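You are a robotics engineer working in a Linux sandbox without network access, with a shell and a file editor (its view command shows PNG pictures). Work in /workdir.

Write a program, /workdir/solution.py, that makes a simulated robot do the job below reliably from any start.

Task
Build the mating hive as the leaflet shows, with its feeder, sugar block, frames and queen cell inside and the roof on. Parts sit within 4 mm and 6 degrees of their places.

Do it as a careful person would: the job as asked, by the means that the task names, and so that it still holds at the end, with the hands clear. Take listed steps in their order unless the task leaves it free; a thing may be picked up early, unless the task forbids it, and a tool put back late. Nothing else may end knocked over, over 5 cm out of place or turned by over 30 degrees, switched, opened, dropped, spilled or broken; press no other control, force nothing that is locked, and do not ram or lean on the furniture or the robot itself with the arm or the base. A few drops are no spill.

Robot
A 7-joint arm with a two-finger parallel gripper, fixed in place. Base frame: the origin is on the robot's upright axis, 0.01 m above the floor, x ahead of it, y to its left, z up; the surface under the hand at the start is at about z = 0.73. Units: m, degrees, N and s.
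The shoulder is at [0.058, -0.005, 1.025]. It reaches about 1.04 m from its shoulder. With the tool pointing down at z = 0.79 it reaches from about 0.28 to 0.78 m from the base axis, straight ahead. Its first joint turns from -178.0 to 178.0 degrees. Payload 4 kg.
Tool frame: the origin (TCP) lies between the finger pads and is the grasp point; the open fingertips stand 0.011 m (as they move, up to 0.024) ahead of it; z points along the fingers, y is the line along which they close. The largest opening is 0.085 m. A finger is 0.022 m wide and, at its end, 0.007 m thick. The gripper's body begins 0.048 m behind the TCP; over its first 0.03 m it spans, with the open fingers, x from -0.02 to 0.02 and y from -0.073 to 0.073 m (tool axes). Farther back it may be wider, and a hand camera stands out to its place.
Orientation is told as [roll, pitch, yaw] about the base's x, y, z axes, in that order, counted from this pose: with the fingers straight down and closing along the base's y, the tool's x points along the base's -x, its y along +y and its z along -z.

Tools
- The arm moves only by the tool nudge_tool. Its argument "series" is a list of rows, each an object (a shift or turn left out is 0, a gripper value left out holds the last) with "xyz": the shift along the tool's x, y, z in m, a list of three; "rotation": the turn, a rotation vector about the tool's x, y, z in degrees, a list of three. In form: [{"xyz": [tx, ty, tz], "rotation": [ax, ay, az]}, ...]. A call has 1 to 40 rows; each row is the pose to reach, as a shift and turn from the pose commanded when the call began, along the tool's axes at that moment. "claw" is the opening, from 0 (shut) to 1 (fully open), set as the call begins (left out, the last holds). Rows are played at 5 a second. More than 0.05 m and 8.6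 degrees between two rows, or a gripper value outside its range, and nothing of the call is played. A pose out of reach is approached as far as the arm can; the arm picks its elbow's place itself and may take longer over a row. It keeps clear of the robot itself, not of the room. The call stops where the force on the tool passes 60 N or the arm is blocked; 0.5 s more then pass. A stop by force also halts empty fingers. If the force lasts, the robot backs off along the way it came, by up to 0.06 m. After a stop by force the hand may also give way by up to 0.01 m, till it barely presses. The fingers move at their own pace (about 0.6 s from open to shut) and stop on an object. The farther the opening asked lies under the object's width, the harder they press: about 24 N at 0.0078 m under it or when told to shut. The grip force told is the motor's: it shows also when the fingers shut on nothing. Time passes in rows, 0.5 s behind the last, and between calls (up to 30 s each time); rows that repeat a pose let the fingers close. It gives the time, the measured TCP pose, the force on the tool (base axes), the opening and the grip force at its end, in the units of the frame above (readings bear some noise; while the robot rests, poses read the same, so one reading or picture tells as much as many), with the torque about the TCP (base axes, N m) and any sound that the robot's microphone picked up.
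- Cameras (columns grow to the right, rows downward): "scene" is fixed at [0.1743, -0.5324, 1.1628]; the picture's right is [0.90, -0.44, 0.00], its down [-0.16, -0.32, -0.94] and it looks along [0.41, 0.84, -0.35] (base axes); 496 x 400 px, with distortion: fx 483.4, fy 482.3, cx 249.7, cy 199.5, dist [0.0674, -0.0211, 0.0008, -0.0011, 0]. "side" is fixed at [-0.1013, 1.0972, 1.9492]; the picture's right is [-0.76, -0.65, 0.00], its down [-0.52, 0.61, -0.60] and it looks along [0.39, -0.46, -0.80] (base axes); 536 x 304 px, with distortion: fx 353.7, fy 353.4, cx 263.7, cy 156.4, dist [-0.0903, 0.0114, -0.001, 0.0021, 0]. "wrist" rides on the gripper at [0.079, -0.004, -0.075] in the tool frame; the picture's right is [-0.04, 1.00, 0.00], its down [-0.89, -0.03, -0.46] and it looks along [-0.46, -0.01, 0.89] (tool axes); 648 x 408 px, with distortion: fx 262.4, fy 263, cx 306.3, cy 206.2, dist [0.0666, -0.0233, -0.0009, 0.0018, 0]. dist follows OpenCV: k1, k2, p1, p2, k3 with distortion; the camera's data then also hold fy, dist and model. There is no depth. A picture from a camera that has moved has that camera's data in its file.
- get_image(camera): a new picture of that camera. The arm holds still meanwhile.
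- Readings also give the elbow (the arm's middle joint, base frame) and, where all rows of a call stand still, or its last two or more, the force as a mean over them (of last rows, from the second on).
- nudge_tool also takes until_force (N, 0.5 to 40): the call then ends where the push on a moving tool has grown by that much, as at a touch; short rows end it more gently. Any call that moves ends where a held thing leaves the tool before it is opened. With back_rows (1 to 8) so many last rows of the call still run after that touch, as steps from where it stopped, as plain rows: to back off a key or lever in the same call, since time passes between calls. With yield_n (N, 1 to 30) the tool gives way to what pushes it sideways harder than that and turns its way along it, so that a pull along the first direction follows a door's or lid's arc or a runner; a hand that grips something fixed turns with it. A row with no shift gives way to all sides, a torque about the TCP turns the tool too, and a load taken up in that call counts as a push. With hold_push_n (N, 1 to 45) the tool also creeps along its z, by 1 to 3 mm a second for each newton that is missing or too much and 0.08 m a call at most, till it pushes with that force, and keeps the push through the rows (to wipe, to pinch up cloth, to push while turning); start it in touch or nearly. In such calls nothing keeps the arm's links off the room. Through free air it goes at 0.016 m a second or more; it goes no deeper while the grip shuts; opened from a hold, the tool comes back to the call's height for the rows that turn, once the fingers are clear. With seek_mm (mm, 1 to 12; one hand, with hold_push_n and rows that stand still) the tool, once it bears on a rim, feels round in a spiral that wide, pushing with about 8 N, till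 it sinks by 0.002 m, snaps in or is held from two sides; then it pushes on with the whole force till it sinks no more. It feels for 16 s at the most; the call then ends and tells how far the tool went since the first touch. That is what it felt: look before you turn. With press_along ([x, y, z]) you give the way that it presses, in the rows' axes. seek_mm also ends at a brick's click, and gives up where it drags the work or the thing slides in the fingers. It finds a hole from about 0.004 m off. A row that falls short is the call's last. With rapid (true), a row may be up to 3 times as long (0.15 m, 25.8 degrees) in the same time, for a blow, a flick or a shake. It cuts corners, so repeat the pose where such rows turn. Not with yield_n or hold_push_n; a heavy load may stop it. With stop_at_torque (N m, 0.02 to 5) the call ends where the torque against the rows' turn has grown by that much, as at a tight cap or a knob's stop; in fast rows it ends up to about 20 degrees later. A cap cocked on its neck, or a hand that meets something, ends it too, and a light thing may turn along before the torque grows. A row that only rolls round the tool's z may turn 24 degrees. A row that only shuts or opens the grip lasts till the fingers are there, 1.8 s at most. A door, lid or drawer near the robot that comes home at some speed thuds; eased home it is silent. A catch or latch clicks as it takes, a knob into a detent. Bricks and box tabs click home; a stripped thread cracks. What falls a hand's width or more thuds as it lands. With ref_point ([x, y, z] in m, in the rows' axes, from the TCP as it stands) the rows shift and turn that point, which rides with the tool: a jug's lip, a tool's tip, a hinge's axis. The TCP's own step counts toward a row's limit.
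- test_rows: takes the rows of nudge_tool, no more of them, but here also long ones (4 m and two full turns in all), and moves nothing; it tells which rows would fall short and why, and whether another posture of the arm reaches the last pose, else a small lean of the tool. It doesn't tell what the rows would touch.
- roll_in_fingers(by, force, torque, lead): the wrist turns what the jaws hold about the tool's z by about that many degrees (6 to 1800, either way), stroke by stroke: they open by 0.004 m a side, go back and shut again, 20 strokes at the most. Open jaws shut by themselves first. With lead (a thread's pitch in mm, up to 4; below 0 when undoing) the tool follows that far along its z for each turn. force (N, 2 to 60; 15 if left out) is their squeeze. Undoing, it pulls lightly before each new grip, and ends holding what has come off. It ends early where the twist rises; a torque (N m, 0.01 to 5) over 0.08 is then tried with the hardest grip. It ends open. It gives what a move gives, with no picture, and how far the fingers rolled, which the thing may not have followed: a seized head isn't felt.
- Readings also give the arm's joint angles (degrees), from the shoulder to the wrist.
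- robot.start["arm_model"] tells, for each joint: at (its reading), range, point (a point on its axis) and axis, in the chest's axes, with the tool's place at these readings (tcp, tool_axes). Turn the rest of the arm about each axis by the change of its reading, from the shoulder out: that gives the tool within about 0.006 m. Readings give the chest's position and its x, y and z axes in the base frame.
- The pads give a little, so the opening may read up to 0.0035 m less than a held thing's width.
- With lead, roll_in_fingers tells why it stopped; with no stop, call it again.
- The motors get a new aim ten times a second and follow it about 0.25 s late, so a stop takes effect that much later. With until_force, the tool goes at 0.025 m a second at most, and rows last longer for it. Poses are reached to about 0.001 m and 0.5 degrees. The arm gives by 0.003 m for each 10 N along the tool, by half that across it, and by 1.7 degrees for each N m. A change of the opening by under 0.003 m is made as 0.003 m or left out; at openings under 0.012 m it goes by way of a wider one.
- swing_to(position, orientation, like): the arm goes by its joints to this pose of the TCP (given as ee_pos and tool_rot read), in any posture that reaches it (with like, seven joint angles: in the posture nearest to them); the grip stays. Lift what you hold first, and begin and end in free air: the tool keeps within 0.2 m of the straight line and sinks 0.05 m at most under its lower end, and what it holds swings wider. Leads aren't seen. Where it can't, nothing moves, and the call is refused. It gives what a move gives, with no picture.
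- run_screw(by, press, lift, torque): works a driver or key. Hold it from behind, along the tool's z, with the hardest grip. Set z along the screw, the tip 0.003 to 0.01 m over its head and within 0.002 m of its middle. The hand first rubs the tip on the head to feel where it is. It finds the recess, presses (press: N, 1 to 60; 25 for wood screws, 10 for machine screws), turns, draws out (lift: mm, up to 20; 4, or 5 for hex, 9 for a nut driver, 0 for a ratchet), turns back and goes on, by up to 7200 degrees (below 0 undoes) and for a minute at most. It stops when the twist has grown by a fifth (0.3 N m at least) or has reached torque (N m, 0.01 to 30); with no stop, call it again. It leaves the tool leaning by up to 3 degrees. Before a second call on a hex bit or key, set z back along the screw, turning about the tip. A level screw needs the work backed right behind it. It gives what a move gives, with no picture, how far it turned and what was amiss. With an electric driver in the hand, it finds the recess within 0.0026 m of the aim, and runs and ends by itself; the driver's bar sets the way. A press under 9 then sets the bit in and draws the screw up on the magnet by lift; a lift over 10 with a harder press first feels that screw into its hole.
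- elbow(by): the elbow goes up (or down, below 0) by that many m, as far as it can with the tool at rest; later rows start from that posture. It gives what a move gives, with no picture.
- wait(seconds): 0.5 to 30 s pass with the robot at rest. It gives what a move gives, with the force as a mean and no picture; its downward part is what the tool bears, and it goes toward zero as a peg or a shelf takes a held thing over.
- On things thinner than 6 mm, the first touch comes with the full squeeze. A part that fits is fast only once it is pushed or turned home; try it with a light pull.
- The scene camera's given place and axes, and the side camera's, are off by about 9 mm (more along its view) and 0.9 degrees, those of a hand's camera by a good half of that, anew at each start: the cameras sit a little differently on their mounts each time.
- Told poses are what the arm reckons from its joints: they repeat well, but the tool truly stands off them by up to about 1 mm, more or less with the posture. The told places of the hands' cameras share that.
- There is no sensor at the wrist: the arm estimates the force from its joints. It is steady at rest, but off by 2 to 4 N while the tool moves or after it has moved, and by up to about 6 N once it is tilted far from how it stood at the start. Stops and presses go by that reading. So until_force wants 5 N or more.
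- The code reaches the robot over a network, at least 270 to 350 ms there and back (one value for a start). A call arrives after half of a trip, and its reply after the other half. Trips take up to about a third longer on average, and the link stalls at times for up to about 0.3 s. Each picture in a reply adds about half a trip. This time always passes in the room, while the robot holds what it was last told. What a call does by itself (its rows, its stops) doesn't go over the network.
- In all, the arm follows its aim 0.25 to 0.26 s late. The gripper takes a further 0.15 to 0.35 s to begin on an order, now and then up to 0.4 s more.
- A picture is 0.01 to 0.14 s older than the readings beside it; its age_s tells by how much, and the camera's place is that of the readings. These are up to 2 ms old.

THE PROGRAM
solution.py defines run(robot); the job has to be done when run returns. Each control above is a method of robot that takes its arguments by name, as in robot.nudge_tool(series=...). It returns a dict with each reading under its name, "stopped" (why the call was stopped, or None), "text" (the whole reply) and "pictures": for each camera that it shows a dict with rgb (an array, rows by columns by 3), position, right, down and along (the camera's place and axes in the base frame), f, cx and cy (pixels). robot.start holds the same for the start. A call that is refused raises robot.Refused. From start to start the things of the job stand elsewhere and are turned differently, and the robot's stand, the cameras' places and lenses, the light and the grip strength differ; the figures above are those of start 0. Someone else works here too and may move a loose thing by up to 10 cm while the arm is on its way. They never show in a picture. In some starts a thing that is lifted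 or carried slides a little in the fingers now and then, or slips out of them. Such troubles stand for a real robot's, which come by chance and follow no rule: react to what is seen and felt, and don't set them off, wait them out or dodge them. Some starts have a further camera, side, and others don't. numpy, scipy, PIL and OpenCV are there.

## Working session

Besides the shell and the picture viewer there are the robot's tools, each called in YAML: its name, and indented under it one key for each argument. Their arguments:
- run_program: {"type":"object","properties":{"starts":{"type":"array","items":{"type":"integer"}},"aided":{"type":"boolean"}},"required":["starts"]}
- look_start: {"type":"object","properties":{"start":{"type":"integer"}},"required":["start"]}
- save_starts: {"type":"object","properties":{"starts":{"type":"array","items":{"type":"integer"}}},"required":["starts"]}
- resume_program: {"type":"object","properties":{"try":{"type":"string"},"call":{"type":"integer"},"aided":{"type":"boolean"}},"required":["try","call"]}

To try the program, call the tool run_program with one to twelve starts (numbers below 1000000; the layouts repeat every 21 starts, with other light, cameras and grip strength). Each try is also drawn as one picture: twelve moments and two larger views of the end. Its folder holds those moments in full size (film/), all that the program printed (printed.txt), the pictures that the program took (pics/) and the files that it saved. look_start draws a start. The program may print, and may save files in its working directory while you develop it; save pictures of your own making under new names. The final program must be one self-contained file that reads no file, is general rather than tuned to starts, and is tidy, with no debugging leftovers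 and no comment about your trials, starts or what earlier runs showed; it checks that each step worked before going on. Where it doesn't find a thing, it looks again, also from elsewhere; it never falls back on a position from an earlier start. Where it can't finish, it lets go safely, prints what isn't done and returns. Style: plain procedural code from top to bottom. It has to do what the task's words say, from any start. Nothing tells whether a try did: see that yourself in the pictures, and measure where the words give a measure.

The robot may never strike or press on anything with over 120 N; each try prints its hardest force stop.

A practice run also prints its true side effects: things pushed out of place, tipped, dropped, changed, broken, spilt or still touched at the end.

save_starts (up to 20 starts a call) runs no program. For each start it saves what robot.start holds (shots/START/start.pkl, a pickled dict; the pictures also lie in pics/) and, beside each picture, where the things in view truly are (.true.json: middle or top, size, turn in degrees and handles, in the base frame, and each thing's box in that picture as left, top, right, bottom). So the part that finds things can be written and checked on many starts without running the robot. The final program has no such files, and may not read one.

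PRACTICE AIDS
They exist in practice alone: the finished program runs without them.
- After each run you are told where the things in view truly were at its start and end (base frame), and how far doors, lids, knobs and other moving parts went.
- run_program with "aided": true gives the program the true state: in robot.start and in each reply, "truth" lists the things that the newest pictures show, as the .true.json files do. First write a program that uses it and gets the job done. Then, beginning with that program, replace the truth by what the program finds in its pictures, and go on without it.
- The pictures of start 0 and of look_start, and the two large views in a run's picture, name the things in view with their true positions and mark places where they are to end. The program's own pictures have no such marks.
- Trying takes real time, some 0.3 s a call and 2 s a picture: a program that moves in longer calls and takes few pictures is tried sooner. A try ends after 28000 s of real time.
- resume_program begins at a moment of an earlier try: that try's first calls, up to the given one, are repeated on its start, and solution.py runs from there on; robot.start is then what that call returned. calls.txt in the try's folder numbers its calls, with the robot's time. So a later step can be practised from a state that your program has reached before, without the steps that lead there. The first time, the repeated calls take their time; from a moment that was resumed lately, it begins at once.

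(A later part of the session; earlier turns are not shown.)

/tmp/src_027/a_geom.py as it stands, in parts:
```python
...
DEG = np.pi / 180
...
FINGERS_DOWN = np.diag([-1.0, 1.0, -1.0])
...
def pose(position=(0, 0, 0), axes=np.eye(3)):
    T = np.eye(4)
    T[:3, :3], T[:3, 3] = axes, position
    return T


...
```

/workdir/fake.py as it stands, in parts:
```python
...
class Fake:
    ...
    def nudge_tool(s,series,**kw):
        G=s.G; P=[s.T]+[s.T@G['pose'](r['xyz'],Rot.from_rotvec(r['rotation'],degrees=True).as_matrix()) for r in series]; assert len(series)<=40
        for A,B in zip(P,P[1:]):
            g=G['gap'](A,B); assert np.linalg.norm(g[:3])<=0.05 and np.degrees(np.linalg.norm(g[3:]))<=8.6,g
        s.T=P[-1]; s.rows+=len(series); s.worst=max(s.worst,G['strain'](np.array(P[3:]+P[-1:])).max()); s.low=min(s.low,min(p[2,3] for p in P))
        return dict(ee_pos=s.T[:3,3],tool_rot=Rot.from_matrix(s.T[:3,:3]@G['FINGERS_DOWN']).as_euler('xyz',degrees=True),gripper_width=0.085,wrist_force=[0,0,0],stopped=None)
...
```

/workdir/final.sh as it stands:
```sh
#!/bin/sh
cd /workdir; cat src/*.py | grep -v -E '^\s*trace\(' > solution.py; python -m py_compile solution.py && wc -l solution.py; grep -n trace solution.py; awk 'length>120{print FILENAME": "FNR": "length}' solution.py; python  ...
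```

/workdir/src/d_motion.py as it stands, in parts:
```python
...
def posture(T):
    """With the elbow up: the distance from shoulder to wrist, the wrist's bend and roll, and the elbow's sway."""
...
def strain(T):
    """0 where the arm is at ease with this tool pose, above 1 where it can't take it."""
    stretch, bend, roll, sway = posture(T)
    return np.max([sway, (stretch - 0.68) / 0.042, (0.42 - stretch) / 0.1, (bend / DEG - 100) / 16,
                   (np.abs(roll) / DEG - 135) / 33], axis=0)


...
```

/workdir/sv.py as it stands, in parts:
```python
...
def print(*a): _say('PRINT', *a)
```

```bash
cd /workdir && cat src/h_job.py
```

```text
# ---------------------------------------------------------------- taking and placing a part

SQUEEZE = 8 * MM
PROBES = [spin([0, 0, 2.4 * k]) @ [0.4 * MM * k ** 0.5, 0, 0] for k in range(12)]  # a spiral of aims, try by try
SETTLES = {"end wall": 12, "entrance wall": 12, "side wall": 12, "sugar block": 12,  # mm from which a part that is
           "frame": 6, "excluder": 6, "bung": 6.2, "queen cell": 6, "roof": 7}  # let go can only end in its place

# A part comes down a little aside and atilt, and is laid against what guides it, one side after the other.
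# Each row (mm): shift along it, shift outward, height over its gate, dip of one end, dip of the outer side.
WALL_ENTRY = [(-2, -2, 4, 0, 0), (-2, -2, -3.7, 0, 0), (-2, 1, -3.7, 0, 0), (-2, 1, -7, 4.5, 0),
              (1.3, 1, -7, 4.5, 0), (1.3, 1, -13, 2, 0), (0, 0, -20, 0, 0)]
LID_ENTRY = [(-2, -2, 9, 3, 3), (-2, -2, 2.5, 3, 3), (1.6, -2, 2.5, 3, 3), (1.6, -2, -0.3, 0, 2.7),
             (0, 1.6, -0.3, 0, 2.7), (0, 1.6, -3.5, 0, 0), (0, 0, -4.5, 0, 0)]
ENTRIES = {"end wall": WALL_ENTRY, "entrance wall": WALL_ENTRY, "side wall": WALL_ENTRY, "cover": LID_ENTRY,
           "roof": np.array(LID_ENTRY) * [-2, -2, 1.3, 1.3, 1.3],
           "feeder": [(0, 1, 4, 0, 0), (0, 1, -3.5, 0, 0), (0, 0, -4, 0, 0)]}


def entry(kind, place):
    """The poses, in its place's axes, by which a part enters that place."""
    seat, straight = place["seat"], [(0, 0, 4, 0, 0), (0, 0, max(-12, 1 - place["gate"] / MM), 0, 0)]
    rows = ENTRIES.get(kind, straight) if place["base"] and place["base"]["kind"] == "floor" else straight
    out = unit(seat[:3, 3] * [1, 1, 0] + [0, 1e-6, 0])
    along = np.cross(out, UP)
    length, width = (extent(kind, pose(axes=seat[:3, :3])) @ np.c_[along, out]).max(0)
    return [inv(seat) @ nudged(seat, np.r_[a * along + b * out + (place["gate"] + height) * UP,
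                                           np.cross(UP, along * end / length + out * side / width)])
            for a, b, height, end, side in np.array(rows) * MM]


def holding():
    """Whether the part is still between the fingers."""
    held = NOW["held"]
    return held is not None and held["width"] - NOW["width"] < min(0.003, held["width"] / 2)


def let_go(robot):
    NOW["held"] = None
    set_opening(robot, NOW["width"] + 2 * RELEASE)


def take(robot, thing, grasp):
    """Close the fingers on a thing."""
    opening, seen = grasp["width"] + 2 * grasp["play"], all_of("floor")[0] if "seat" in thing else thing
    rise(robot)
    set_opening(robot, opening)
    if not (confirm(robot, seen, approach(thing["pose"] @ grasp["tool"], opening)[0]) and review(robot, thing["pose"])):
        raise Trouble("something had been moved")
    way = approach(thing["pose"] @ grasp["tool"], opening)
    above = [T for T in way if T[2, 3] > extent(thing["kind"], thing["pose"])[:, 2].max() + 0.035] or way[:1]
    travel(robot, way[0])
    if not (feel(robot, above) and track(look(robot), seen)):
        raise Trouble(f"the way to the {thing['kind']} isn't as it was")
    tool = thing["pose"] @ grasp["tool"]
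    if feel(robot, [shifted(tool, -tool[:3, 2] * size(gap(tool, above[-1])[:3])), tool], 0.003):
        set_opening(robot, grasp["width"] - SQUEEZE)
        trace("closed", thing, grasp)
        if -min(0.004, grasp["width"] / 2) < NOW["width"] - grasp["width"] < 0.003:
            return
        set_opening(robot, opening)
    move(robot, [above[-1]], pace=0.008)
    seen["lost"] = True
    thing.setdefault("failed", []).append((grasp["width"], grasp["play"]))
    raise Trouble(f"the fingers didn't get hold of the {thing['kind']}")


def pick(robot, thing, grasp):
    """Take a part, see how it sits between the fingers and lift it."""
    take(robot, thing, grasp)
    centred, view = inv(grasp["tool"]), look(robot)
    grip = nudged(centred, gap(centred, inv(NOW["tool"]) @ thing["pose"]) * [1, 0, 1, 0, 1, 0])
    result = fit_grip(view, thing["kind"], NOW["tool"] @ grip, [], NOW["tool"],
                      [0.5, 0.5, 0.3, 0.2, 0.1, 0.25], [1, 0, 0, 0, 0, 0])
    trace("gripped", thing, result)
    if result["expected"] > 20 and result["support"] < 0.25:
        let_go(robot)
        thing["lost"] = True
        raise Trouble(f"the {thing['kind']} doesn't sit right between the fingers")
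    thing["origin"], thing["width"], NOW["held"] = origin_of(thing), NOW["width"], thing
    learn_grip(view, result["pose"])
    rise(robot)


def levelled(T):
    """The pose of a thing that stands squarely on the table under T."""
    return upright(np.r_[T[:2, 3], NOW["table"]], yaw_of(T))


def slide_hive(robot, plan):
    """Draw the hive over the table by one of its posts or parts, in one smooth stroke so that it doesn't judder."""
    floor = all_of("floor")[0]
    take(robot, plan["thing"], plan["grasp"])
    grip = inv(NOW["aim"]) @ floor["pose"]
    glide(robot, [T @ inv(plan["way"][0]) @ NOW["aim"] for T in plan["way"][1:]], pace=0.012)
    relocate(floor, levelled(NOW["tool"] @ grip))
    let_go(robot)


def inspect(robot, place):
    """Look at the held part and at what it is to go into; False if that isn't there."""
    if not holding():
        raise Trouble(f"the {NOW['held']['kind']} slipped out")
    view = look(robot)
    return not place["base"] or track(view, place["base"])


def standing_out(thing, T):
    """How far a thing's highest corner stands above where it would be at the pose T."""
    return (extent(thing["kind"], thing["pose"]) - extent(thing["kind"], T))[:, 2].max()


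def over(place):
    """The way of the hand that brings the held part down to just over its place."""
    return way_out(raised(pose_of(place), place["gate"] + HOVER) @ inv(NOW["held"]["grip"]), load())[::-1]


def line_up(robot, place):
    """Bring the held part just over its place; gives the pose to aim at, or None if it doesn't get there."""
    travel(robot, over(place)[0])
    if not feel(robot, over(place)):
        return None
    for _ in range(4):
        if not inspect(robot, place):
            return None
        target = pose_of(place)
        if place["base"] and place["base"]["kind"] == "floor":
            target = shifted(target, guide_offset(NOW["view"], NOW["held"]["kind"]))
        tool = raised(target, place["gate"] + HOVER) @ inv(NOW["held"]["grip"])
        trace("aim", NOW["held"], gap(NOW["aim"], tool))
        if near(NOW["aim"], tool, 0.0025, 1):
            break
        feel(robot, [tool])
    return shifted(target, -0.6 * gap(NOW["aim"], NOW["tool"])[:3] * [1, 1, 0])


def thread_in(robot, way):
    """Feel along these tool poses; where a guide stops the hand sideways, go on from there."""
    short = np.zeros(3)
    for T in way:
        sideways = abs(gap(NOW["aim"], T)[2]) < 0.5 * MM
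        if not feel(robot, [shifted(T, short)], 0.0015, 7):
            trace("met", sideways, gap(T, NOW["aim"])[:3] * 1e3, NOW["force"])
            if not sideways:
                return
            short = gap(T, NOW["aim"])[:3] * [1, 1, 0]


def lower_in(robot, place, probe):
    """Lower the held part into its place, aiming aside by `probe`; if it catches, lift it out and give False."""
    held, target = NOW["held"], line_up(robot, place)
    if target is None:
        return False
    target, held["touched"] = target @ pose(probe), True
    way = [target @ T for T in entry(held["kind"], place)]
    thread_in(robot, [T @ inv(held["grip"]) for T in way])
    there = inspect(robot, place)
    trace("lowered", held, place, standing_out(held, pose_of(place)), not NOW["stopped"])
    if there and standing_out(held, way[-1]) < 0.004:
        feel(robot, [raised(target, -0.002) @ inv(held["grip"])], 0.003 if place["gate"] > 0.03 else 0.0015, 7)
        there = inspect(robot, place)
        trace("lowered", held, place, standing_out(held, pose_of(place)), not NOW["stopped"])
    left = standing_out(held, pose_of(place))
    if there and left < (SETTLES.get(held["kind"], 3.5) if place["base"] else 8) * MM:
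        return True
    move(robot, [raised(NOW["aim"], max(place["gate"] - left, 0) + HOVER)], pace=0.004)
    return False


def best_place(places):
    """Of these places, one where the held part is easily put with the grip it has."""
    held, found = NOW["held"], []
    grasp, obstacles = dict(tool=inv(held["grip"]), width=held["width"]), boxes_of(all_but(held))
    costs = [effort(pose_of(p) @ grasp["tool"], p["gate"], 1.1) + p.get("crowding", 0) for p in places]
    for k in np.argsort(costs):
        if costs[k] == np.inf or len(found) == 12:
            break
        if (cost := costs[k] + place_cost(held, pose_of(places[k]), grasp, obstacles, -MM)) < np.inf:
            found.append((cost, k))
    if not found:
        raise Trouble(f"the {held['kind']} can't be placed with this grip")
    return places[min(found)[1]]


def put_down(robot, places):
    """Bring the held part to the best of these places and let go of it there."""
    held = NOW["held"]
    for probe in PROBES if held["kind"] in ROUND else PROBES[:6:2]:
        rise(robot)
        place = best_place(places)
        if (not place["base"] or confirm(robot, place["base"], over(place)[0])) and lower_in(robot, place, probe):
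            let_go(robot)
            held["pose"] = pose_of(place)
            return
        places = [p for p in places if p["base"] or not near(pose_of(p), pose_of(place), 0.06)] or places
    raise Trouble(f"the {held['kind']} doesn't go in")


def free_hand(robot):
    """Put back what the hand still holds, or note that it has slipped out; then lift the hand."""
    held = NOW["held"]
    if holding():
        put_down(robot, [held.pop("origin")] if "origin" in held else parking_places(held))
    elif held:
        held["pose"], held["lost"], NOW["held"] = grounded(held["kind"], held["pose"], NOW["table"]), True, None
        set_opening(robot, held["width"] + 2 * RELEASE)
    rise(robot)


def press_home(robot, kind, T):
    """Press with the shut fingers on the top of a part until it is at the pose T."""
    top = put(T, UP * extent(kind)[:, 2].max())
    tool = eased(from_polar(*polar(pose(top + 0.04 * UP))[:3]))
    tips = put(tool, corners(carried(0)[:2]))
    touch = shifted(tool, top - tips[tips[:, 2] < tips[:, 2].min() + MM].mean(0))
    set_opening(robot, 0)
    travel(robot, way_out(raised(touch, 0.015), load())[-1])
    for force in (30, 40):
        feel(robot, [raised(touch, 0.008)])
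        feel(robot, [raised(touch, -0.028)], 0.001, force)
        trace("pressed", gap(touch, NOW["tool"])[:3] * 1e3, NOW["force"], NOW["stopped"][:30])
        left = gap(touch, NOW["tool"])[2]
        move(robot, [raised(touch, 0.015)], pace=0.004)
        if left < 1.5 * MM:
            break


# ---------------------------------------------------------------- the job

def sits_at(part, T):
    """Whether a part is down in the place T."""
    middle = pose(middle_of(part["kind"]))
    off = gap(middle, inv(T) @ part["pose"] @ middle)
    turn = off[3:5] if part["kind"] in ROUND else off[3:]
    return size(off[:3]) < 4 * MM and size(turn) < 6 * DEG and standing_out(part, T) < 3.2 * MM


def check_hive(views):
    """Measure where the hive stands, and make sure that no part built in earlier has been knocked out of its place."""
    floor = all_of("floor")[0]
    hive = measure(views, floor, levelled(floor["pose"]), 0.004, spread(0.003, 0.0002, 0.02, 2))
    trace("examine", floor, hive)
    relocate(floor, levelled((hive if convincing(hive) and hive["expected"] > 80 else floor)["pose"]))
    for part in [t for t in THINGS if "seat" in t and "wall" not in t["kind"]]:
        result = dict(part, **measure(views, part, part["pose"], 0.003, SEATED))
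        if result["expected"] > 50 and (result["support"] < 0.33 or standing_out(result, part["pose"]) > 3.5 * MM):
            trace("neighbour", part, result)
            del part["seat"], part["step"]
            update_hive()
            raise Trouble(f"the {part['kind']} seems to be out of its place")


def examine(robot, part, place):
    """Measure from two sides how a part sits in the hive; True if it is in this place."""
    views = look_around(robot, middle_of(part["kind"], part["pose"]), 0.24, 2)
    check_hive(views)
    seated, askew = measure(views, part, pose_of(place), 0.003, SEATED), measure_freely(views, part, pose_of(place))
    trace("examine", dict(part, pose=pose_of(place)), seated, askew)
    result = askew if merit(askew) > merit(seated) + 0.12 else seated
    if convincing(result):
        part["pose"] = result["pose"]
    else:
        seek(robot, part)
    return sits_at(part, pose_of(place))


def built_in(robot, step):
    """Whether a part sits in this step's place; it then counts as a part of the hive."""
    for part in all_of(step[0]):
        place = min(hive_places(step), key=lambda p: size(gap(part["pose"], pose_of(p))))
        if "seat" not in part and near(part["pose"], pose_of(place), 0.009, 20):
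            if step[0] == "bung":
                press_home(robot, "bung", pose_of(place))
            if examine(robot, part, place):
                part.update(step=step, seat=place["seat"], pose=pose_of(place))
                update_hive()
                trace("placed", part)
                return True
    return False


def work_on(robot, steps):
    """Make the next move for the first of these steps, unless it turns out to be done; False if there is no move."""
    step = steps[0]
    free_hand(robot)
    for thing in all_of("floor") + all_of(step[0]):
        if "lost" in thing:
            seek(robot, thing)
    if built_in(robot, step):
        return True
    plan = next_move(steps)
    trace("plan", step, plan)
    if plan is None:
        for thing in all_of(step[0]):
            if "seat" not in thing:
                thing["lost"] = True
    elif "way" in plan:
        slide_hive(robot, plan)
    else:
        pick(robot, plan["thing"], plan["grasp"])
        put_down(robot, [plan["place"]] if plan["parking"] else hive_places(step))
    return plan is not None


def undone(steps):
    return [step for step in steps if not any(thing.get("step") == step for thing in THINGS)]


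def build(robot):
    """Work through the leaflet's steps, with several tries at each."""
    order = steps_in_order()
    patience = dict.fromkeys(order, 18)
    while steps := undone(order):
        if patience[steps[0]] <= 0:
            raise Trouble(f"found no way to build in the {steps[0][0]}")
        try:
            patience[steps[0]] -= 1 if work_on(robot, steps) else 9
        except (Trouble, robot.Refused) as trouble:
            patience[steps[0]] -= 1
            print(f"{steps[0][0]}: {trouble}; trying again")


def leave(robot):
    """End with the hand empty and clear of everything."""
    try:
        free_hand(robot)
    except (Trouble, robot.Refused):
        if holding():
            feel(robot, [raised(NOW["aim"], NOW["table"] - NOW["aim"][2, 3])])
            let_go(robot)
        glide(robot, way_out(NOW["aim"], load()), 0.012, 3.0)


def run(robot):
    """Find the things, build the hive and take the hand away."""
    THINGS.clear()
    NOW.update({"held": None, "eye fix": np.eye(4), "table": NOMINAL_TABLE})
    note(robot.start)
    NOW.update(aim=NOW["tool"], mount=inv(NOW["tool"]) @ camera_pose(robot.start["pictures"]["wrist"]))
    try:
        find_everything(robot)
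        build(robot)
        print("The hive is built.")
    except (Trouble, robot.Refused) as trouble:
        print(f"Stopped: {trouble}. Not built in:", ", ".join(step[0] for step in undone(STEPS)))
    leave(robot)
```

```bash
cd /workdir && cat src/e_plan.py; ls runs | tail -20
```

```text
# ---------------------------------------------------------------- the leaflet's steps and the grips (mm)

STEPS = [("feeder", 75.5, 0, 16), ("sugar block", 75.5, 0, 20),
         ("end wall", 104.85, 0, 16), ("entrance wall", -104.85, 0, 16),
         ("side wall", 0, 59.95, 16), ("side wall", 0, -59.95, 16),
         ("frame", -74.8, 0, 28.1), ("frame", -38.8, 0, 28.1), ("frame", -2.9, 0, 28.1),
         ("excluder", 28.0, 0, 28.1), ("cover", 0, 0, 116),
         ("bung", 71.8, 0, 116.4), ("queen cell", -57.2, 0, 94.5), ("roof", 0, 0, 108.4)]
GATES = {"feeder": 22.4, "sugar block": 74, "frame": 116, "excluder": 116}  # where a part meets the hive, if not at 122
GUIDES = {"sugar block": "feeder", "frame": "side wall", "excluder": "side wall",
          "bung": "cover", "queen cell": "cover"}


def grip_on(heading, width, low, top, x=0.0, y=0.0, play=7.0, ledge=100.0, tilt=60, cost=0.0):
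    """A pinch along `heading` (degrees) on the stretch from `low` to `top`, over a ledge of that half width."""
    return dict(heading=heading * DEG, width=width * MM, low=low * MM, top=top * MM, place=np.array([x, y]) * MM,
                play=play * MM, ledge=ledge * MM, tilt=tilt, cost=cost)


GRIPS = {
    "feeder": [grip_on(0, 47.2, 32, 58)]
              + [grip_on(90, 2.9, 42, 58, y=side * 41.15, tilt=30, cost=8) for side in (1, -1)],
    "sugar block": [grip_on(0, 37, 57, 72), grip_on(90, 72, 57, 72, play=6, cost=2),
                    grip_on(0, 37, 45, 72, cost=-1), grip_on(90, 72, 45, 72, play=6)],
    "end wall": [grip_on(0, 9.2, 79, 100)],
    "entrance wall": [grip_on(0, 9.2, 79, 100)],
    "side wall": [grip_on(90, 9.4, 68, 95), grip_on(0, 50.4, 91, 100, x=-3.9, play=3, ledge=4.7, tilt=40, cost=5)],
    "frame": [grip_on(0, 18.2, 73.6, 92)],
    "excluder": [grip_on(0, 12.4, 73.6, 92)],
    "cover": [grip_on(0, 50.2, 7.5, 22), grip_on(90, 16, 7.5, 22)],
    "bung": [grip_on(heading, 33.8, 7.5, 20) for heading in range(0, 180, 30)],
    "queen cell": [grip_on(heading, 21, 29, 42) for heading in range(0, 180, 30)],
    "roof": [grip_on(90, 20.2, 43, 65), grip_on(0, 79, 43, 65, play=3, cost=1)],
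    "floor": [grip_on(heading, 27, 96, 120, x, y) for heading, x, y in grid([0, 90], [-102.4, 102.4], [-57.5, 57.5])],
}

# Pinches that set a toppled part upright: axis, width, middle and the fingers' angles about the axis.
ALL_ROUND = range(0, 360, 10)
WALL_FACES = [(0, 9.2, (0, y, z), ALL_ROUND[::2]) for y, z in grid([-40, 0, 40], [10, 50, 90]) if (y, z) != (0, 50)]
LUGS = [(2, 9.7, (3 * face, 66 * end, 82.7), face * (90 + end * np.arange(0, 46, 15)))
        for face, end in grid([1, -1], [1, -1])]
TURNING_GRIPS = {
    "feeder": [(0, 47.2, (0, 0, 29), ALL_ROUND)] + [(2, 58, (0, y, 29), ALL_ROUND) for y in (35, -35)],
    "sugar block": [(axis, width, (0, 0, 36), ALL_ROUND) for axis, width in enumerate((37, 72, 72))],
    "end wall": WALL_FACES,
    "entrance wall": WALL_FACES,
    "side wall": [(0, 50.4, (-3.9, side * y, z), side * np.array(tilts)) for side in (1, -1)
                  for y, z, tilts in ((9.2, 95.7, (130, 140, 150)), (3, 102.5, (90,)))]
                 + [(1, 9.4, (x, 0, z), ALL_ROUND[::2]) for x, z in grid([-80, 0, 80], [14, 78])],
    "frame": LUGS + [(0, width, (0, end * y, z), ALL_ROUND[::2]) for end in (1, -1)
                     for width, y, z in ((18.2, 50, 78), (12.6, 47, 15))],
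    "excluder": LUGS + [(0, width, (0, end * y, z), ALL_ROUND[::2]) for end in (1, -1)
                        for width, y, z in ((12.4, 50, 78), (4.4, 42, 15))],
    "bung": [(1, 33.8, (0, 0, z), ALL_ROUND) for z in (13, 7)],
    "queen cell": [(1, 21, (0, 0, z), ALL_ROUND) for z in (34, 29)],
}
RELEASE = 3 * MM
HOVER = 13 * MM


@functools.cache
def grasps(kind, toppled=False):
    """Tool poses in a part's axes, tilted about the line along which the fingers close."""
    found = []
    for grip, flip in itertools.product(GRIPS[kind], (0, np.pi)):
        for tilt in np.arange(-grip["tilt"], grip["tilt"] + 1, 5) * DEG:
            axes = spin([0, 0, grip["heading"] + flip + np.pi / 2]) @ spin([0, tilt, 0]) @ FINGERS_DOWN
            middle = np.r_[grip["place"], (grip["low"] + grip["top"]) / 2]
            tip = grip["low"] + min(0.011 * abs(np.sin(tilt)), grip["ledge"] * abs(np.tan(tilt)))
            ahead = (middle[2] - tip) / np.cos(tilt) - fingertip(grip["width"])
            cost = grip["cost"] + abs(tilt) / (12 * DEG) + (tilt / (30 * DEG)) ** 2 + 4 * max(-axes[2, 0], 0)
            if axes[2, 0] > -0.8:
                found.append(dict(grip, tool=pose(middle + ahead * axes[:, 2], axes), cost=cost))
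    found += [dict(grasp, play=2.5 * MM, cost=grasp["cost"] + 5) for grasp in found if grasp["play"] > 5 * MM]
    pinches = TURNING_GRIPS.get(kind, []) if toppled or kind not in SLOTS else []
    for (axis, width, middle, tilts), flip in itertools.product(pinches, (1, -1)):
        for tilt in tilts:
            across = flip * np.eye(3)[axis]
            fingers = spin(flip * tilt * DEG * across) @ np.eye(3)[axis - 1]
            ahead = min(width / 8, 6) * MM - fingertip(width * MM)
            tool = pose(np.array(middle) * MM + ahead * fingers, np.c_[np.cross(across, fingers), across, fingers])
            found.append(dict(width=width * MM, play=(3 if kind in SLOTS else 6) * MM, tool=tool, cost=14))
    own = boxes(SHAPES[kind], np.eye(4))
    return [dict(grasp, corners=put(grasp["tool"], corners(carried(grasp["width"])))) for grasp in found
            if room_along([grasp["tool"]], carried(grasp["width"])[8:], own) > 3 * MM]


# ---------------------------------------------------------------- choosing grips and places

def place_on(base, seat, gate=0.0):
    """A place for a part: its pose in the axes of `base` (None: on the table), and how deep it sinks into it."""
    return dict(base=base, seat=seat, gate=gate)


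def pose_of(place):
    return place["base"]["pose"] @ place["seat"] if place["base"] else place["seat"]


def hive_places(step, both_ways=False):
    """The places of a step's part in the hive, one for each way round that it may sit."""
    kind, *position = step
    count = 12 if kind in ROUND else 2 if both_ways else symmetries(kind, np.eye(4))
    return [place_on(all_of("floor")[0], upright(np.array(position) * MM, 2 * np.pi * k / count),
                     (GATES.get(kind, 122) - position[2]) * MM) for k in range(count)]


def slot_places(kind):
    """The places of a part in the stand."""
    return [place_on(stand, upright(slot, yaw), 0.0215)
            for stand in all_of("stand") for slot in slots_for(kind) for yaw in (0, np.pi)]


def effort(tools, lift, limit=0.95):
    """What it costs the arm to take these tool poses and to lift them straight up."""
    worst = np.maximum(strain(tools), strain(tools + lift * np.outer([0, 0, 1, 0], [0, 0, 0, 1])))
    level = np.maximum(tools[..., 2, 2] + 0.35, 0)
    return np.where((worst < limit) & (level < 0.5), 3 * worst ** 2 + 80 * level + 1200 * overhang(tools), np.inf)


def tightness(way, width, obstacles, least=MM):
    """What it costs that the hand passes close to other things on this way."""
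    hand = carried(width)
    fingers, body = room_along(way, hand[:4], obstacles), room_along(way, hand[4:], obstacles)
    if fingers < least or body < least + 2 * MM:
        return np.inf
    return 2 * max(1 - fingers / (6 * MM), 0) + 4 * max(1 - body / (15 * MM), 0)


def approach(T, width):
    """The way of the empty hand from above the things on the table to T, at last along its own axis."""
    back = -T[:3, 2]
    if back[2] > 0.35:
        return way_out(T, carried(width), back)[::-1]
    return way_out(shifted(T, 0.06 * back), carried(width))[::-1] + [shifted(T, 0.03 * back), T]


def pick_cost(thing, T, grasp):
    tool, opening = T @ grasp["tool"], grasp["width"] + 2 * grasp["play"]
    obstacles = boxes_of(all_but(thing))
    lift = way_out(tool, carried(grasp["width"], thing["kind"], inv(grasp["tool"])))
    return tightness(approach(tool, opening), opening, obstacles) + tightness(lift, grasp["width"], obstacles)


def place_cost(thing, T, grasp, obstacles, least=MM):
    lift = way_out(T @ grasp["tool"], carried(grasp["width"], thing["kind"], inv(grasp["tool"])))
    return tightness(lift, grasp["width"] + 2 * RELEASE, obstacles, least)


def efforts_at(options, places):
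    """The arm's effort for each place (rows) and each of these grasps (columns); none if the table is in the way."""
    tools = np.array([grasp["tool"] for grasp in options])
    hands = np.array([grasp["corners"] for grasp in options])
    return np.array([np.where((hands @ pose_of(place)[2, :3]).min(1) + pose_of(place)[2, 3] > NOW["table"],
                              effort(pose_of(place) @ tools, place["gate"] + HOVER), np.inf) for place in places])


def cheapest_route(costs, goals, regrips):
    """The cheapest chain of (stop, grasp) from stop 0 to one of the goals; empty if there is none."""
    remaining, route, stop = np.full(len(costs), np.inf), [], 0
    remaining[goals] = 0
    for _ in range(regrips):
        remaining = np.minimum(remaining, (costs + (costs + remaining[:, None]).min(0)).min(1) + 12)
    onward = costs + remaining[:, None]
    while stop not in goals:
        totals = costs[stop] + onward.min(0)
        if totals.min() == np.inf:
            return []
        grasp = np.argmin(totals)
        route += [(stop, grasp), (stop := np.argmin(onward[:, grasp]), grasp)]
    return route


def best_move(thing, origin, places, spots=(), sliding=False):
    """The first move on the cheapest way of a thing from `origin` to one of the places; None if there is none.

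    On the way it may be put down at some of the spots, for a new grip."""
    stops, goals = [origin, *places, *spots], range(1, 1 + len(places))
    options = grasps(thing["kind"], thing["pose"][2, 2] < 0.98)
    costs = np.array([g["cost"] for g in options]) / 2 + efforts_at(options, stops)
    costs += [[stop.get("crowding", 0)] for stop in stops]
    costs[0] += [4 * thing.get("failed", []).count((g["width"], g["play"])) for g in options]
    positions = np.array([pose_of(stop)[:3, 3] for stop in stops])
    staying = boxes_of([t for t in all_but(thing) if not (sliding and ("seat" in t or t["kind"] == "floor"))])
    best, checked = None, set()
    for attempt in range(800):
        route = cheapest_route(costs, goals, 3 if spots else 0)
        if checked.issuperset(route) or best and attempt > 60:
            break
        for stop, grasp in set(route) - checked:
            checked.add((stop, grasp))
            pair = thing, pose_of(stops[stop]), options[grasp]
            costs[stop, grasp] += place_cost(*pair, staying) if stop in goals else pick_cost(*pair)
            if stop > goals[-1] and costs[stop, grasp] == np.inf:
                costs[goals.stop:][size(positions[goals.stop:] - positions[stop]) < 0.05] += 0.1
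        cost = sum(costs[pair] for pair in route) + 6 * (len(route) - 2)
        if cost < (best["cost"] if best else np.inf):
            best = dict(thing=thing, grasp=options[route[0][1]], origin=origin, place=stops[route[1][0]],
                        cost=cost, parking=len(route) > 2)
    return best


def origin_of(thing):
    """The place where a thing is now."""
    for base, gate in [(t, 0.0215) for t in all_of("stand")] + [(t, 0.006) for t in all_of("plug block")] + [
            (t, 0.106) for t in all_of("floor")]:
        seat, bottom = inv(base["pose"]) @ thing["pose"], SHAPES[base["kind"]][0]
        if (np.abs(seat[:2, 3] - bottom["middle"][:2]) < bottom["half"][:2]).all() and seat[2, 3] > 4 * MM:
            return place_on(base, seat, gate)
    return place_on(None, thing["pose"], 0.01)


def on_table(points):
    """Whether each set of points lies where the table is known to be."""
    return (points[..., :2] @ NOW["table edges"][:, :2].T + NOW["table edges"][:, 2] < 0).all((-1, -2))


def parking_places(thing):
    """Free places where a part could be put down for a new grip."""
    kind, toppled = thing["kind"], thing["pose"][2, 2] < 0.9
    slots = slot_places(kind) + [p for step in STEPS if step[0] == kind == "side wall" for p in hive_places(step, True)]
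    plates, others = boxes_of([t for t in all_but(thing) if t["kind"] in SLOTS])[1:], boxes_of(all_but(thing))[1:]
    places = [p for p in slots if clearance(boxes(SHAPES[kind], pose_of(p)), plates) > 2 * MM]
    spots = grid(*[np.arange(-1, 1, 0.045 if toppled else 0.03)] * 2, [NOW["table"]])
    for rest in rests(kind)[kind in SLOTS:None if toppled and kind in TURNING_GRIPS else 1]:
        rest = shifted(rest, -middle_of(kind, rest) * [1, 1, 0])
        yaws = np.arange(0, 360 if toppled else 360 / symmetries(kind, rest), 30) * DEG
        for spot, yaw in itertools.product(spots[on_table(spots[:, None])], yaws):
            T = upright(spot, yaw) @ rest
            room = clearance(boxes(SHAPES[kind], T), others, 0.08)
            if room > 0.018 and on_table(spot + 0.6 * (extent(kind, T) - spot)):
                places.append(dict(place_on(None, T, 0.01), crowding=2 - room / 0.04))
    return places


def move_for(step, parking=False):
    """The cheapest first move of a part of this step toward its place; None if there is none."""
    moves = [best_move(thing, origin_of(thing), hive_places(step), parking_places(thing) if parking else [])
             for thing in all_of(step[0]) if "seat" not in thing]
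    return min(filter(None, moves), key=lambda move: move["cost"], default=None)


def best_slide(floor, way):
    """The cheapest grip by which the hive can be slid along this way; None if there is none."""
    moves = []
    for part in [floor] + [t for t in THINGS if "seat" in t and (t["kind"] == "cover" or "wall" in t["kind"])]:
        places = [place_on(None, T @ part.get("seat", np.eye(4))) for T in way]
        move = best_move(part, places[0], places[-1:], sliding=True)
        if move and strain(np.array([pose_of(p) for p in places]) @ move["grasp"]["tool"]).max() < 0.95:
            moves.append(dict(move, way=way))
    return min(moves, key=lambda move: move["cost"], default=None)


def best_shift(steps):
    """The shortest slide of the hive that brings these steps within reach; None if there is none."""
    floor = all_of("floor")[0]
    start, rows = floor["pose"], boxes([block(-149.5, 125, -80, 80, 1, 150)], np.eye(4))
    obstacles = boxes_of([t for t in all_but(floor) if "seat" not in t])[1:]
    shifts = grid(*[np.arange(-8, 9) * 0.015] * 2, [0], [0], [0], np.arange(-10, 11) * 9 * DEG)
    try:
        for shift in shifts[np.argsort(size(shifts * [1, 1, 0, 0, 0, 0.1]))][1:]:
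            way = [nudged(start, shift * share) for share in np.linspace(0, 1, 9)]
            relocate(floor, way[-1])
            least = min(0.012, room_along(way[:1], rows, obstacles) - MM)
            if (on_table(put(way[-1], 0.7 * corners(rows))) and room_along(way[::-2], rows, obstacles) > least
                    and all(efforts_at(grasps(step[0]), hive_places(step)).min() < 1.5 for step in steps)
                    and move_for(steps[0])):
                relocate(floor, start)
                if move := best_slide(floor, way):
                    return move
    finally:
        relocate(floor, start)
    return None


def next_move(steps):
    """The next move toward the first of these steps: straight, by a new grip, or with the hive drawn nearer."""
    move = move_for(steps[0])
    if move and move["cost"] < 16:
        return move
    return move_for(steps[0], parking=True) or move or best_shift(steps)


def steps_in_order():
    """The leaflet's steps, of the two side walls the farther one first."""
    steps = list(STEPS)
    steps[4:6] = sorted(steps[4:6], key=lambda step: -size(pose_of(hive_places(step)[0])[:3, 3] - SHOULDER))
    return steps
026_start147
026_start148
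026_start149
026_start150
026_start151
027_start152
027_start153
027_start154
027_start155
027_start156
027_start157
027_start158
027_start159
027_start160
027_start161
027_start162
027_start163
028_start152
028_start153
028_start157
```

```bash
cd /workdir && d=$(ls -d runs/027*153*) && echo $d && cat $d/printed.txt | cut -c1-200 | tail -30 && sed -n 325,410p $d/calls.txt | cut -c1-220
```

```text
runs/027_start153
feeder: stopped in row 14: the held thing left the tool; the commanded pose is now the measured one; trying again
frame: stopped in row 5: the held thing left the tool; the commanded pose is now the measured one; trying again
frame: the arm fell short; trying again
frame: the arm fell short; trying again
frame: the frame doesn't go in; trying again
frame: the arm fell short; trying again
frame: the arm fell short; trying again
frame: the arm fell short; trying again
frame: the arm fell short; trying again
frame: the arm fell short; trying again
frame: the arm fell short; trying again
frame: the arm fell short; trying again
frame: the arm fell short; trying again
frame: the arm fell short; trying again
frame: the arm fell short; trying again
frame: the arm fell short; trying again
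frame: the arm fell short; trying again
frame: the arm fell short; trying again
frame: the arm fell short; trying again
Stopped: found no way to build in the frame. Not built in: frame, excluder, cover, bung, queen cell, roof
325 770.6 s get_image
326 772.5 s nudge_tool
327 777.2 s nudge_tool
328 777.5 s get_image
329 784.7 s nudge_tool
330 786.1 s nudge_tool
331 786.5 s get_image
332 790.6 s nudge_tool
333 792.0 s nudge_tool
334 793.5 s nudge_tool
335 793.9 s get_image
336 796.5 s nudge_tool
337 803.1 s nudge_tool
338 803.5 s get_image
339 806.0 s nudge_tool
340 809.0 s nudge_tool
341 809.4 s get_image
342 812.2 s nudge_tool
343 812.6 s get_image
344 814.5 s nudge_tool
345 817.8 s nudge_tool
346 820.0 s nudge_tool
347 821.2 s nudge_tool
348 821.6 s get_image
349 823.3 s nudge_tool
350 828.1 s nudge_tool
351 828.5 s get_image
352 835.7 s nudge_tool
353 837.2 s nudge_tool
354 837.6 s get_image
355 841.7 s nudge_tool
356 843.7 s nudge_tool
357 845.3 s nudge_tool
358 845.7 s get_image
359 847.6 s nudge_tool
360 854.2 s nudge_tool
361 854.5 s get_image
362 857.0 s nudge_tool
363 860.2 s nudge_tool
364 860.5 s get_image
365 862.9 s nudge_tool
366 866.1 s nudge_tool
367 867.6 s nudge_tool
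368 867.9 s get_image
369 870.7 s nudge_tool
370 877.4 s nudge_tool
371 877.7 s get_image
372 880.3 s nudge_tool
373 883.6 s nudge_tool
374 884.0 s get_image
375 886.3 s nudge_tool
376 889.6 s nudge_tool
377 891.1 s nudge_tool
378 891.5 s get_image
379 894.4 s nudge_tool
380 901.1 s nudge_tool
381 901.5 s get_image
382 904.0 s nudge_tool
383 907.2 s nudge_tool
384 907.5 s get_image
385 909.9 s nudge_tool
386 913.1 s nudge_tool
387 915.4 s nudge_tool
388 916.6 s nudge_tool
389 917.9 s nudge_tool
390 919.1 s nudge_tool
391 920.3 s nudge_tool
392 921.6 s nudge_tool
393 922.8 s nudge_tool
394 924.1 s nudge_tool
395 925.3 s nudge_tool
396 926.5 s nudge_tool
397 927.7 s nudge_tool
398 928.9 s nudge_tool
399 930.1 s nudge_tool
400 931.5 s nudge_tool
401 932.7 s nudge_tool
402 939.0 s nudge_tool
403 940.5 s nudge_tool
404 943.1 s nudge_tool
```

```bash
cd /workdir && cat > solution.py <<'E'
import numpy as np
from scipy.spatial.transform import Rotation
FD=np.diag([-1.,1,-1])
def run(robot):
    s=robot.start
    print(s["text"])
    print(s.get("arm_model"))
    R=Rotation.from_euler("xyz",s["tool_rot"],degrees=True).as_matrix()@FD
    up=R.T@np.array([0,0,1.])
    rows=[dict(xyz=(up*0.01*k).tolist()) for k in range(1,8)]
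    print(robot.test_rows(series=rows)["text"])
    r=robot.nudge_tool(series=rows); print(r["text"])
    r=robot.elbow(by=0.15); print(r["text"])
    print(robot.test_rows(series=rows)["text"])
    r=robot.elbow(by=-0.05); print(r["text"])
    print(robot.test_rows(series=rows)["text"])
E
```

```text
(no output)
```

resume_program:
  try: "027_start153"
  call: 387

```text
start 153: the program ran to its end; ended at 920 s after 6 calls; force stops 0; side effects: nuc frame2 is still touched; picture: runs/029_start153/film.png
truly, at the start (base frame, m): hive floor middle [0.409, 0.405, 0.804], turned -25.0 degrees; notched hive wall middle [0.198, 0.643, 0.801], turned 145.0 degrees; notched hive wall middle [0.224, 0.68, 0.801], turned 145.0 degrees; entrance wall middle [0.053, 0.609, 0.801], turned -35.0 degrees; end wall middle [0.119, 0.564, 0.801], turned -35.0 degrees; comb frame middle [0.086, 0.586, 0.795], turned 145.0 degrees; comb frame middle [0.152, 0.541, 0.795], turned 145.0 degrees; comb frame middle [0.218, 0.495, 0.795], turned 145.0 degrees; queen excluder middle [0.185, 0.518, 0.795], turned 145.0 degrees; hive feeder middle [0.46, 0.522, 0.772], turned 66.0 degrees; sugar block middle [0.234, 0.307, 0.779], turned 127.0 degrees; inner cover middle [0.597, 0.108, 0.754], turned -32.0 degrees; queen cell middle [0.636, 0.487, 0.764], turned -89.0 degrees; feed hole bung middle [0.382, 0.204, 0.781], turned -139.0 degrees; hive roof middle [0.822, 0.279, 0.775], turned 70.0 degrees; hive parts stand middle [0.164, 0.593, 0.758], turned -35.0 degrees
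truly, at the end (base frame, m): hive floor middle [0.41, 0.405, 0.804], turned -26.0 degrees; notched hive wall middle [0.45, 0.452, 0.809], turned -26.0 degrees; notched hive wall middle [0.399, 0.344, 0.809], turned -25.0 degrees; entrance wall middle [0.329, 0.443, 0.809], turned -26.0 degrees; end wall middle [0.519, 0.353, 0.809], turned -26.0 degrees; comb frame middle [0.356, 0.43, 0.815], turned 155.0 degrees; comb frame middle [0.13, 0.541, 0.976], turned 145.0 degrees; comb frame middle [0.389, 0.414, 0.815], turned 154.0 degrees; queen excluder middle [0.188, 0.516, 0.795], turned 145.0 degrees; hive feeder middle [0.492, 0.366, 0.788], turned 154.0 degrees; sugar block middle [0.492, 0.365, 0.799], turned 154.0 degrees; inner cover middle [0.597, 0.108, 0.754], turned -32.0 degrees; queen cell middle [0.636, 0.487, 0.764], turned -89.0 degrees; feed hole bung middle [0.382, 0.204, 0.781], turned -139.0 degrees; hive roof middle [0.822, 0.279, 0.775], turned 70.0 degrees; hive parts stand middle [0.164, 0.593, 0.758], turned -35.0 degrees
0], [-175.0, 175.0], [-117.0, 117.0], [-175.0, 175.0]], 'point': [[0.06, 0.0, -0.1284], [0.0653, -0.0009, 0.0], [0.08, 0.0466, 0.2045], [0.0825, 0.0931, 0.4098], [0.0008, 0.279, 0.3624], [-0.0378, 0.3746, 0.338], [-0.0383, 0.3744, 0.1705]], 'axis': [[0.0, 0.0, 1.0], [-0.9854, 0.1704, 0.0], [-0.04, -0.2312, -0.9721], [-0.9312, -0.3441, 0.1201], [0.3633, -0.9026, 0.2309], [-0.9279, -0.3729, 0.002], [0.0019, 0.0006, 1.0]], 'slides': [False, False, False, False, False, False, False], 'tcp': [-0.0386, 0.3743, 0.0285], 'tool_axes': [[-1.0, 0.0007, 0.0019], [0.0007, 1.0, -0.0006], [-0.0019, -0.0006, -1.0]]}
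would fall short: row 3, 4, 5, 6, 7 (row 3: the arm would meet the robot's body; short by 0.004 m and 0.0 degrees; another posture of the arm reaches the last pose)
t: 917.2
ee_pos: [0.0726, 0.4802, 1.0105]
tool_rot: [78.6, 14.7, -97.3]
wrist_force: [1.6, 0.5, -0.4]
moment: [-0.19, 0.2, -0.14]
gripper_width: 0.0095
grasp_force: 21.0
joint angles: [109.6, 56.2, -20.1, 75.4, 68.0, 117.8, -69.1]
elbow: [-0.051, 0.33, 1.2608]
out of reach, approached as far as the arm can: row 3 (row 3: the arm would meet the robot's body; short by 0.004 m and 0.0 degrees)
joints allow a turn about the tool's z of: [0.0, -240.0]
chest position: [-0.0002, 0.0, 1.0249]
chest axes: [[1.0, 0.0, 0.0], [0.0, 1.0, 0.0], [0.0, 0.0, 1.0]]
t: 918.3
ee_pos: [0.0726, 0.4802, 1.0101]
tool_rot: [78.7, 14.7, -97.3]
wrist_force: [1.6, 0.6, -0.4]
moment: [-0.19, 0.22, -0.17]
gripper_width: 0.0095
grasp_force: 20.9
joint angles: [109.6, 56.2, -20.1, 75.4, 68.0, 117.8, -69.1]
elbow: [-0.051, 0.33, 1.2608]
out of reach, approached as far as the arm can: row 1
chest position: [-0.0002, 0.0, 1.0249]
chest axes: [[1.0, 0.0, 0.0], [0.0, 1.0, 0.0], [0.0, 0.0, 1.0]]
would fall short: row 2, 3, 4, 5, 6, 7 (row 2: the arm would meet the robot's body; short by 0.011 m and 0.0 degrees; another posture of the arm reaches the last pose)
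t: 919.8
ee_pos: [0.0726, 0.4802, 1.0102]
tool_rot: [78.7, 14.7, -97.3]
wrist_force: [1.5, 0.6, -0.3]
moment: [-0.2, 0.21, -0.17]
gripper_width: 0.0095
grasp_force: 21.1
joint angles: [109.6, 56.2, -20.1, 75.4, 68.0, 117.8, -69.1]
elbow: [-0.051, 0.33, 1.2608]
out of reach, approached as far as the arm can: row 1
chest position: [-0.0002, 0.0, 1.0249]
chest axes: [[1.0, 0.0, 0.0], [0.0, 1.0, 0.0], [0.0, 0.0, 1.0]]
would fall short: row 2, 3, 4, 5, 6, 7 (row 2: the arm would meet the robot's body; short by 0.011 m and 0.0 degrees; another posture of the arm reaches the last pose)
```

```bash
cd /workdir && ./final.sh && head -c 900 runs/029_start153/printed.txt; cat kin.py | head -60; python - <<'E'
import numpy as np
from solution import *
T=pose([0.0726, 0.4802, 1.0105],Rotation.from_euler("xyz",[78.6, 14.7, -97.3],degrees=True).as_matrix()@FINGERS_DOWN)
s,b,r,w=posture(T); print(s,b/DEG,r/DEG,w,strain(T)); print(T.round(3))
E
grep -n "unwind" src/*.py
```

```text
1919 solution.py
python3.13: No module named pyflakes
t: 915.4
ee_pos: [0.0724, 0.4806, 0.9834]
tool_rot: [78.7, 14.7, -97.3]
wrist_force: [2.5, -1.7, 1.8]
moment: [-0.16, 0.57, 0.23]
gripper_width: 0.0095
grasp_force: 21.6
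joint angles: [109.5, 58.8, -20.1, 75.7, 67.7, 116.6, -71.8]
elbow: [-0.0548, 0.34, 1.2451]
out of reach, approached as far as the arm can: row 3 (row 3: the arm would meet the robot's body; short by 0.023 m and 5.0 degrees)
joints allow a turn about the tool's z of: [0.0, -240.0]
chest position: [-0.0002, 0.0, 1.0249]
chest axes: [[1.0, 0.0, 0.0], [0.0, 1.0, 0.0], [0.0, 0.0, 1.0]]
{'at': [80.19, 13.57, -30.8, 91.73, 6.98, 76.64, 68.06], 'range': [[-175.0, 175.0], [-126.0, 126.0], [-175.0, 175.0], [2.0, 145.0], [-175.0, 175.0], [-117.0, 117.0], [-175.0, 175.0]], 'point': [[0.06, 0.0, -0.1284], [0.0653, -0.0009, 0.0], [0.08, 0.0466, 0.2045], [0.0825, 0.0931, 0.4098], [0.0008, 0.279, 0.3624], [-0.0378, 0.3746, 0.338], [-0.import numpy as np
from scipy.spatial.transform import Rotation as Rot
def rodr(a,t):
    K=np.array([[0,-a[2],a[1]],[a[2],0,-a[0]],[-a[1],a[0],0]])
    return np.eye(3)+np.sin(t)*K+(1-np.cos(t))*K@K
class Arm:
    def __init__(s,st):
        m=st['arm_model']; s.at=np.radians(m['at']); s.lim=np.radians(m['range'])
        C=np.array(st['chest axes']).T; o=np.array(st['chest position'])
        s.P=np.array(m['point'])@C.T+o; s.A=np.array(m['axis'])@C.T; s.A/=np.linalg.norm(s.A,axis=1)[:,None]
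        s.t=C@np.array(m['tcp'])+o; s.R=C@np.array(m['tool_axes']).T
    def fk(s,q):
        R=np.eye(3); t=np.zeros(3); P=[];A=[]
        for i in range(7):
            P.append(R@s.P[i]+t); A.append(R@s.A[i])
            r=rodr(s.A[i],q[i]-s.at[i]); t=t+R@(s.P[i]-r@s.P[i]); R=R@r
        return R@s.t+t,R@s.R,np.array(P),np.array(A)
    def ik(s,p,R,q,it=60):
        q=np.array(q,float)
        for k in range(it):
            t,Rt,P,A=s.fk(q)
            e=np.r_[p-t,0.3*Rot.from_matrix(R@Rt.T).as_rotvec()]
            J=np.r_[np.cross(A,t-P).T,0.3*A.T]
            if np.linalg.norm(e)<2e-4 and k>8: return q
            Ji=J.T@np.linalg.inv(J@J.T+1e-4*np.eye(6))
            g=np.zeros(7); g[2]=-0.3*q[2] if k<it-20 else 0
            d=Ji@e+(np.eye(7)-Ji@J)@g
            q=np.clip(q+d*min(1,0.4/np.abs(d).max()),s.lim[:,0],s.lim[:,1])
        return None
0.5827847035867686 107.48898365051417 -63.51008264853904 0.0 0.4680614781571357
[[ 0.123  0.164  0.979  0.073]
 [ 0.959 -0.272 -0.075  0.48 ]
 [ 0.254  0.948 -0.191  1.01 ]
 [ 0.     0.     0.     1.   ]]
src/d_motion.py:227:def unwind(robot, T):
src/g_find.py:223:    unwind(robot, from_polar(NOW["bearing"] - 52 * DEG, 0.5, 1.1))
```

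View /workdir/runs/029_start153/film.png

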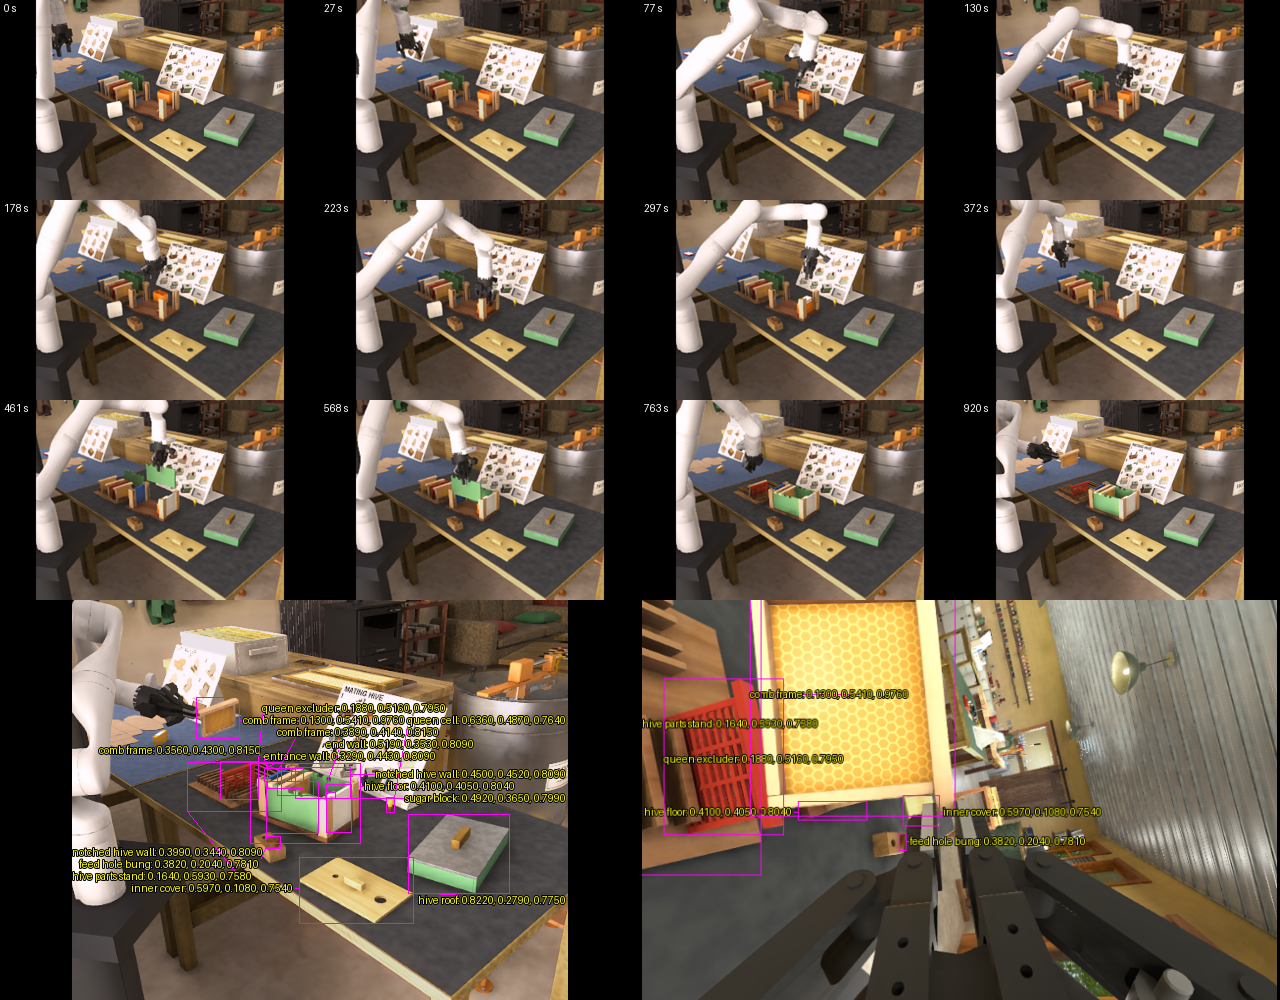

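```bash
cd /workdir && cat > solution.py <<'E'
import numpy as np
from scipy.spatial.transform import Rotation
FD=np.diag([-1.,1,-1])
def show(tag,r):
    print(tag,r["ee_pos"],r["tool_rot"],r["joint angles"],[l for l in r["text"].splitlines() if "reach" in l or "stop" in l])
def run(robot):
    s=robot.start; show("start",s)
    R=Rotation.from_euler("xyz",s["tool_rot"],degrees=True).as_matrix()@FD
    up=R.T@np.array([0,0,1.])
    show("elbow",robot.elbow(by=0.15))
    show("elbow",robot.elbow(by=0.15))
    show("elbow-",robot.elbow(by=-0.01))
    show("elbow",robot.elbow(by=0.15))
    rows=[dict(xyz=(up*0.01*k).tolist()) for k in range(1,8)]
    r=robot.nudge_tool(series=rows); show("up",r)
    j=r["joint angles"]
    r=robot.swing_to(position=r["ee_pos"],orientation=r["tool_rot"],like=[90,20,0,85,0,70,j[6]]); show("swing",r)
    r=robot.nudge_tool(series=rows); show("up",r)
    j=r["joint angles"]
    r=robot.swing_to(position=r["ee_pos"],orientation=r["tool_rot"],like=[j[0],j[1],20,j[3],j[4],90,j[6]]); show("swing",r)
    show("elbow",robot.elbow(by=0.15))
E
```

```text
(no output)
```

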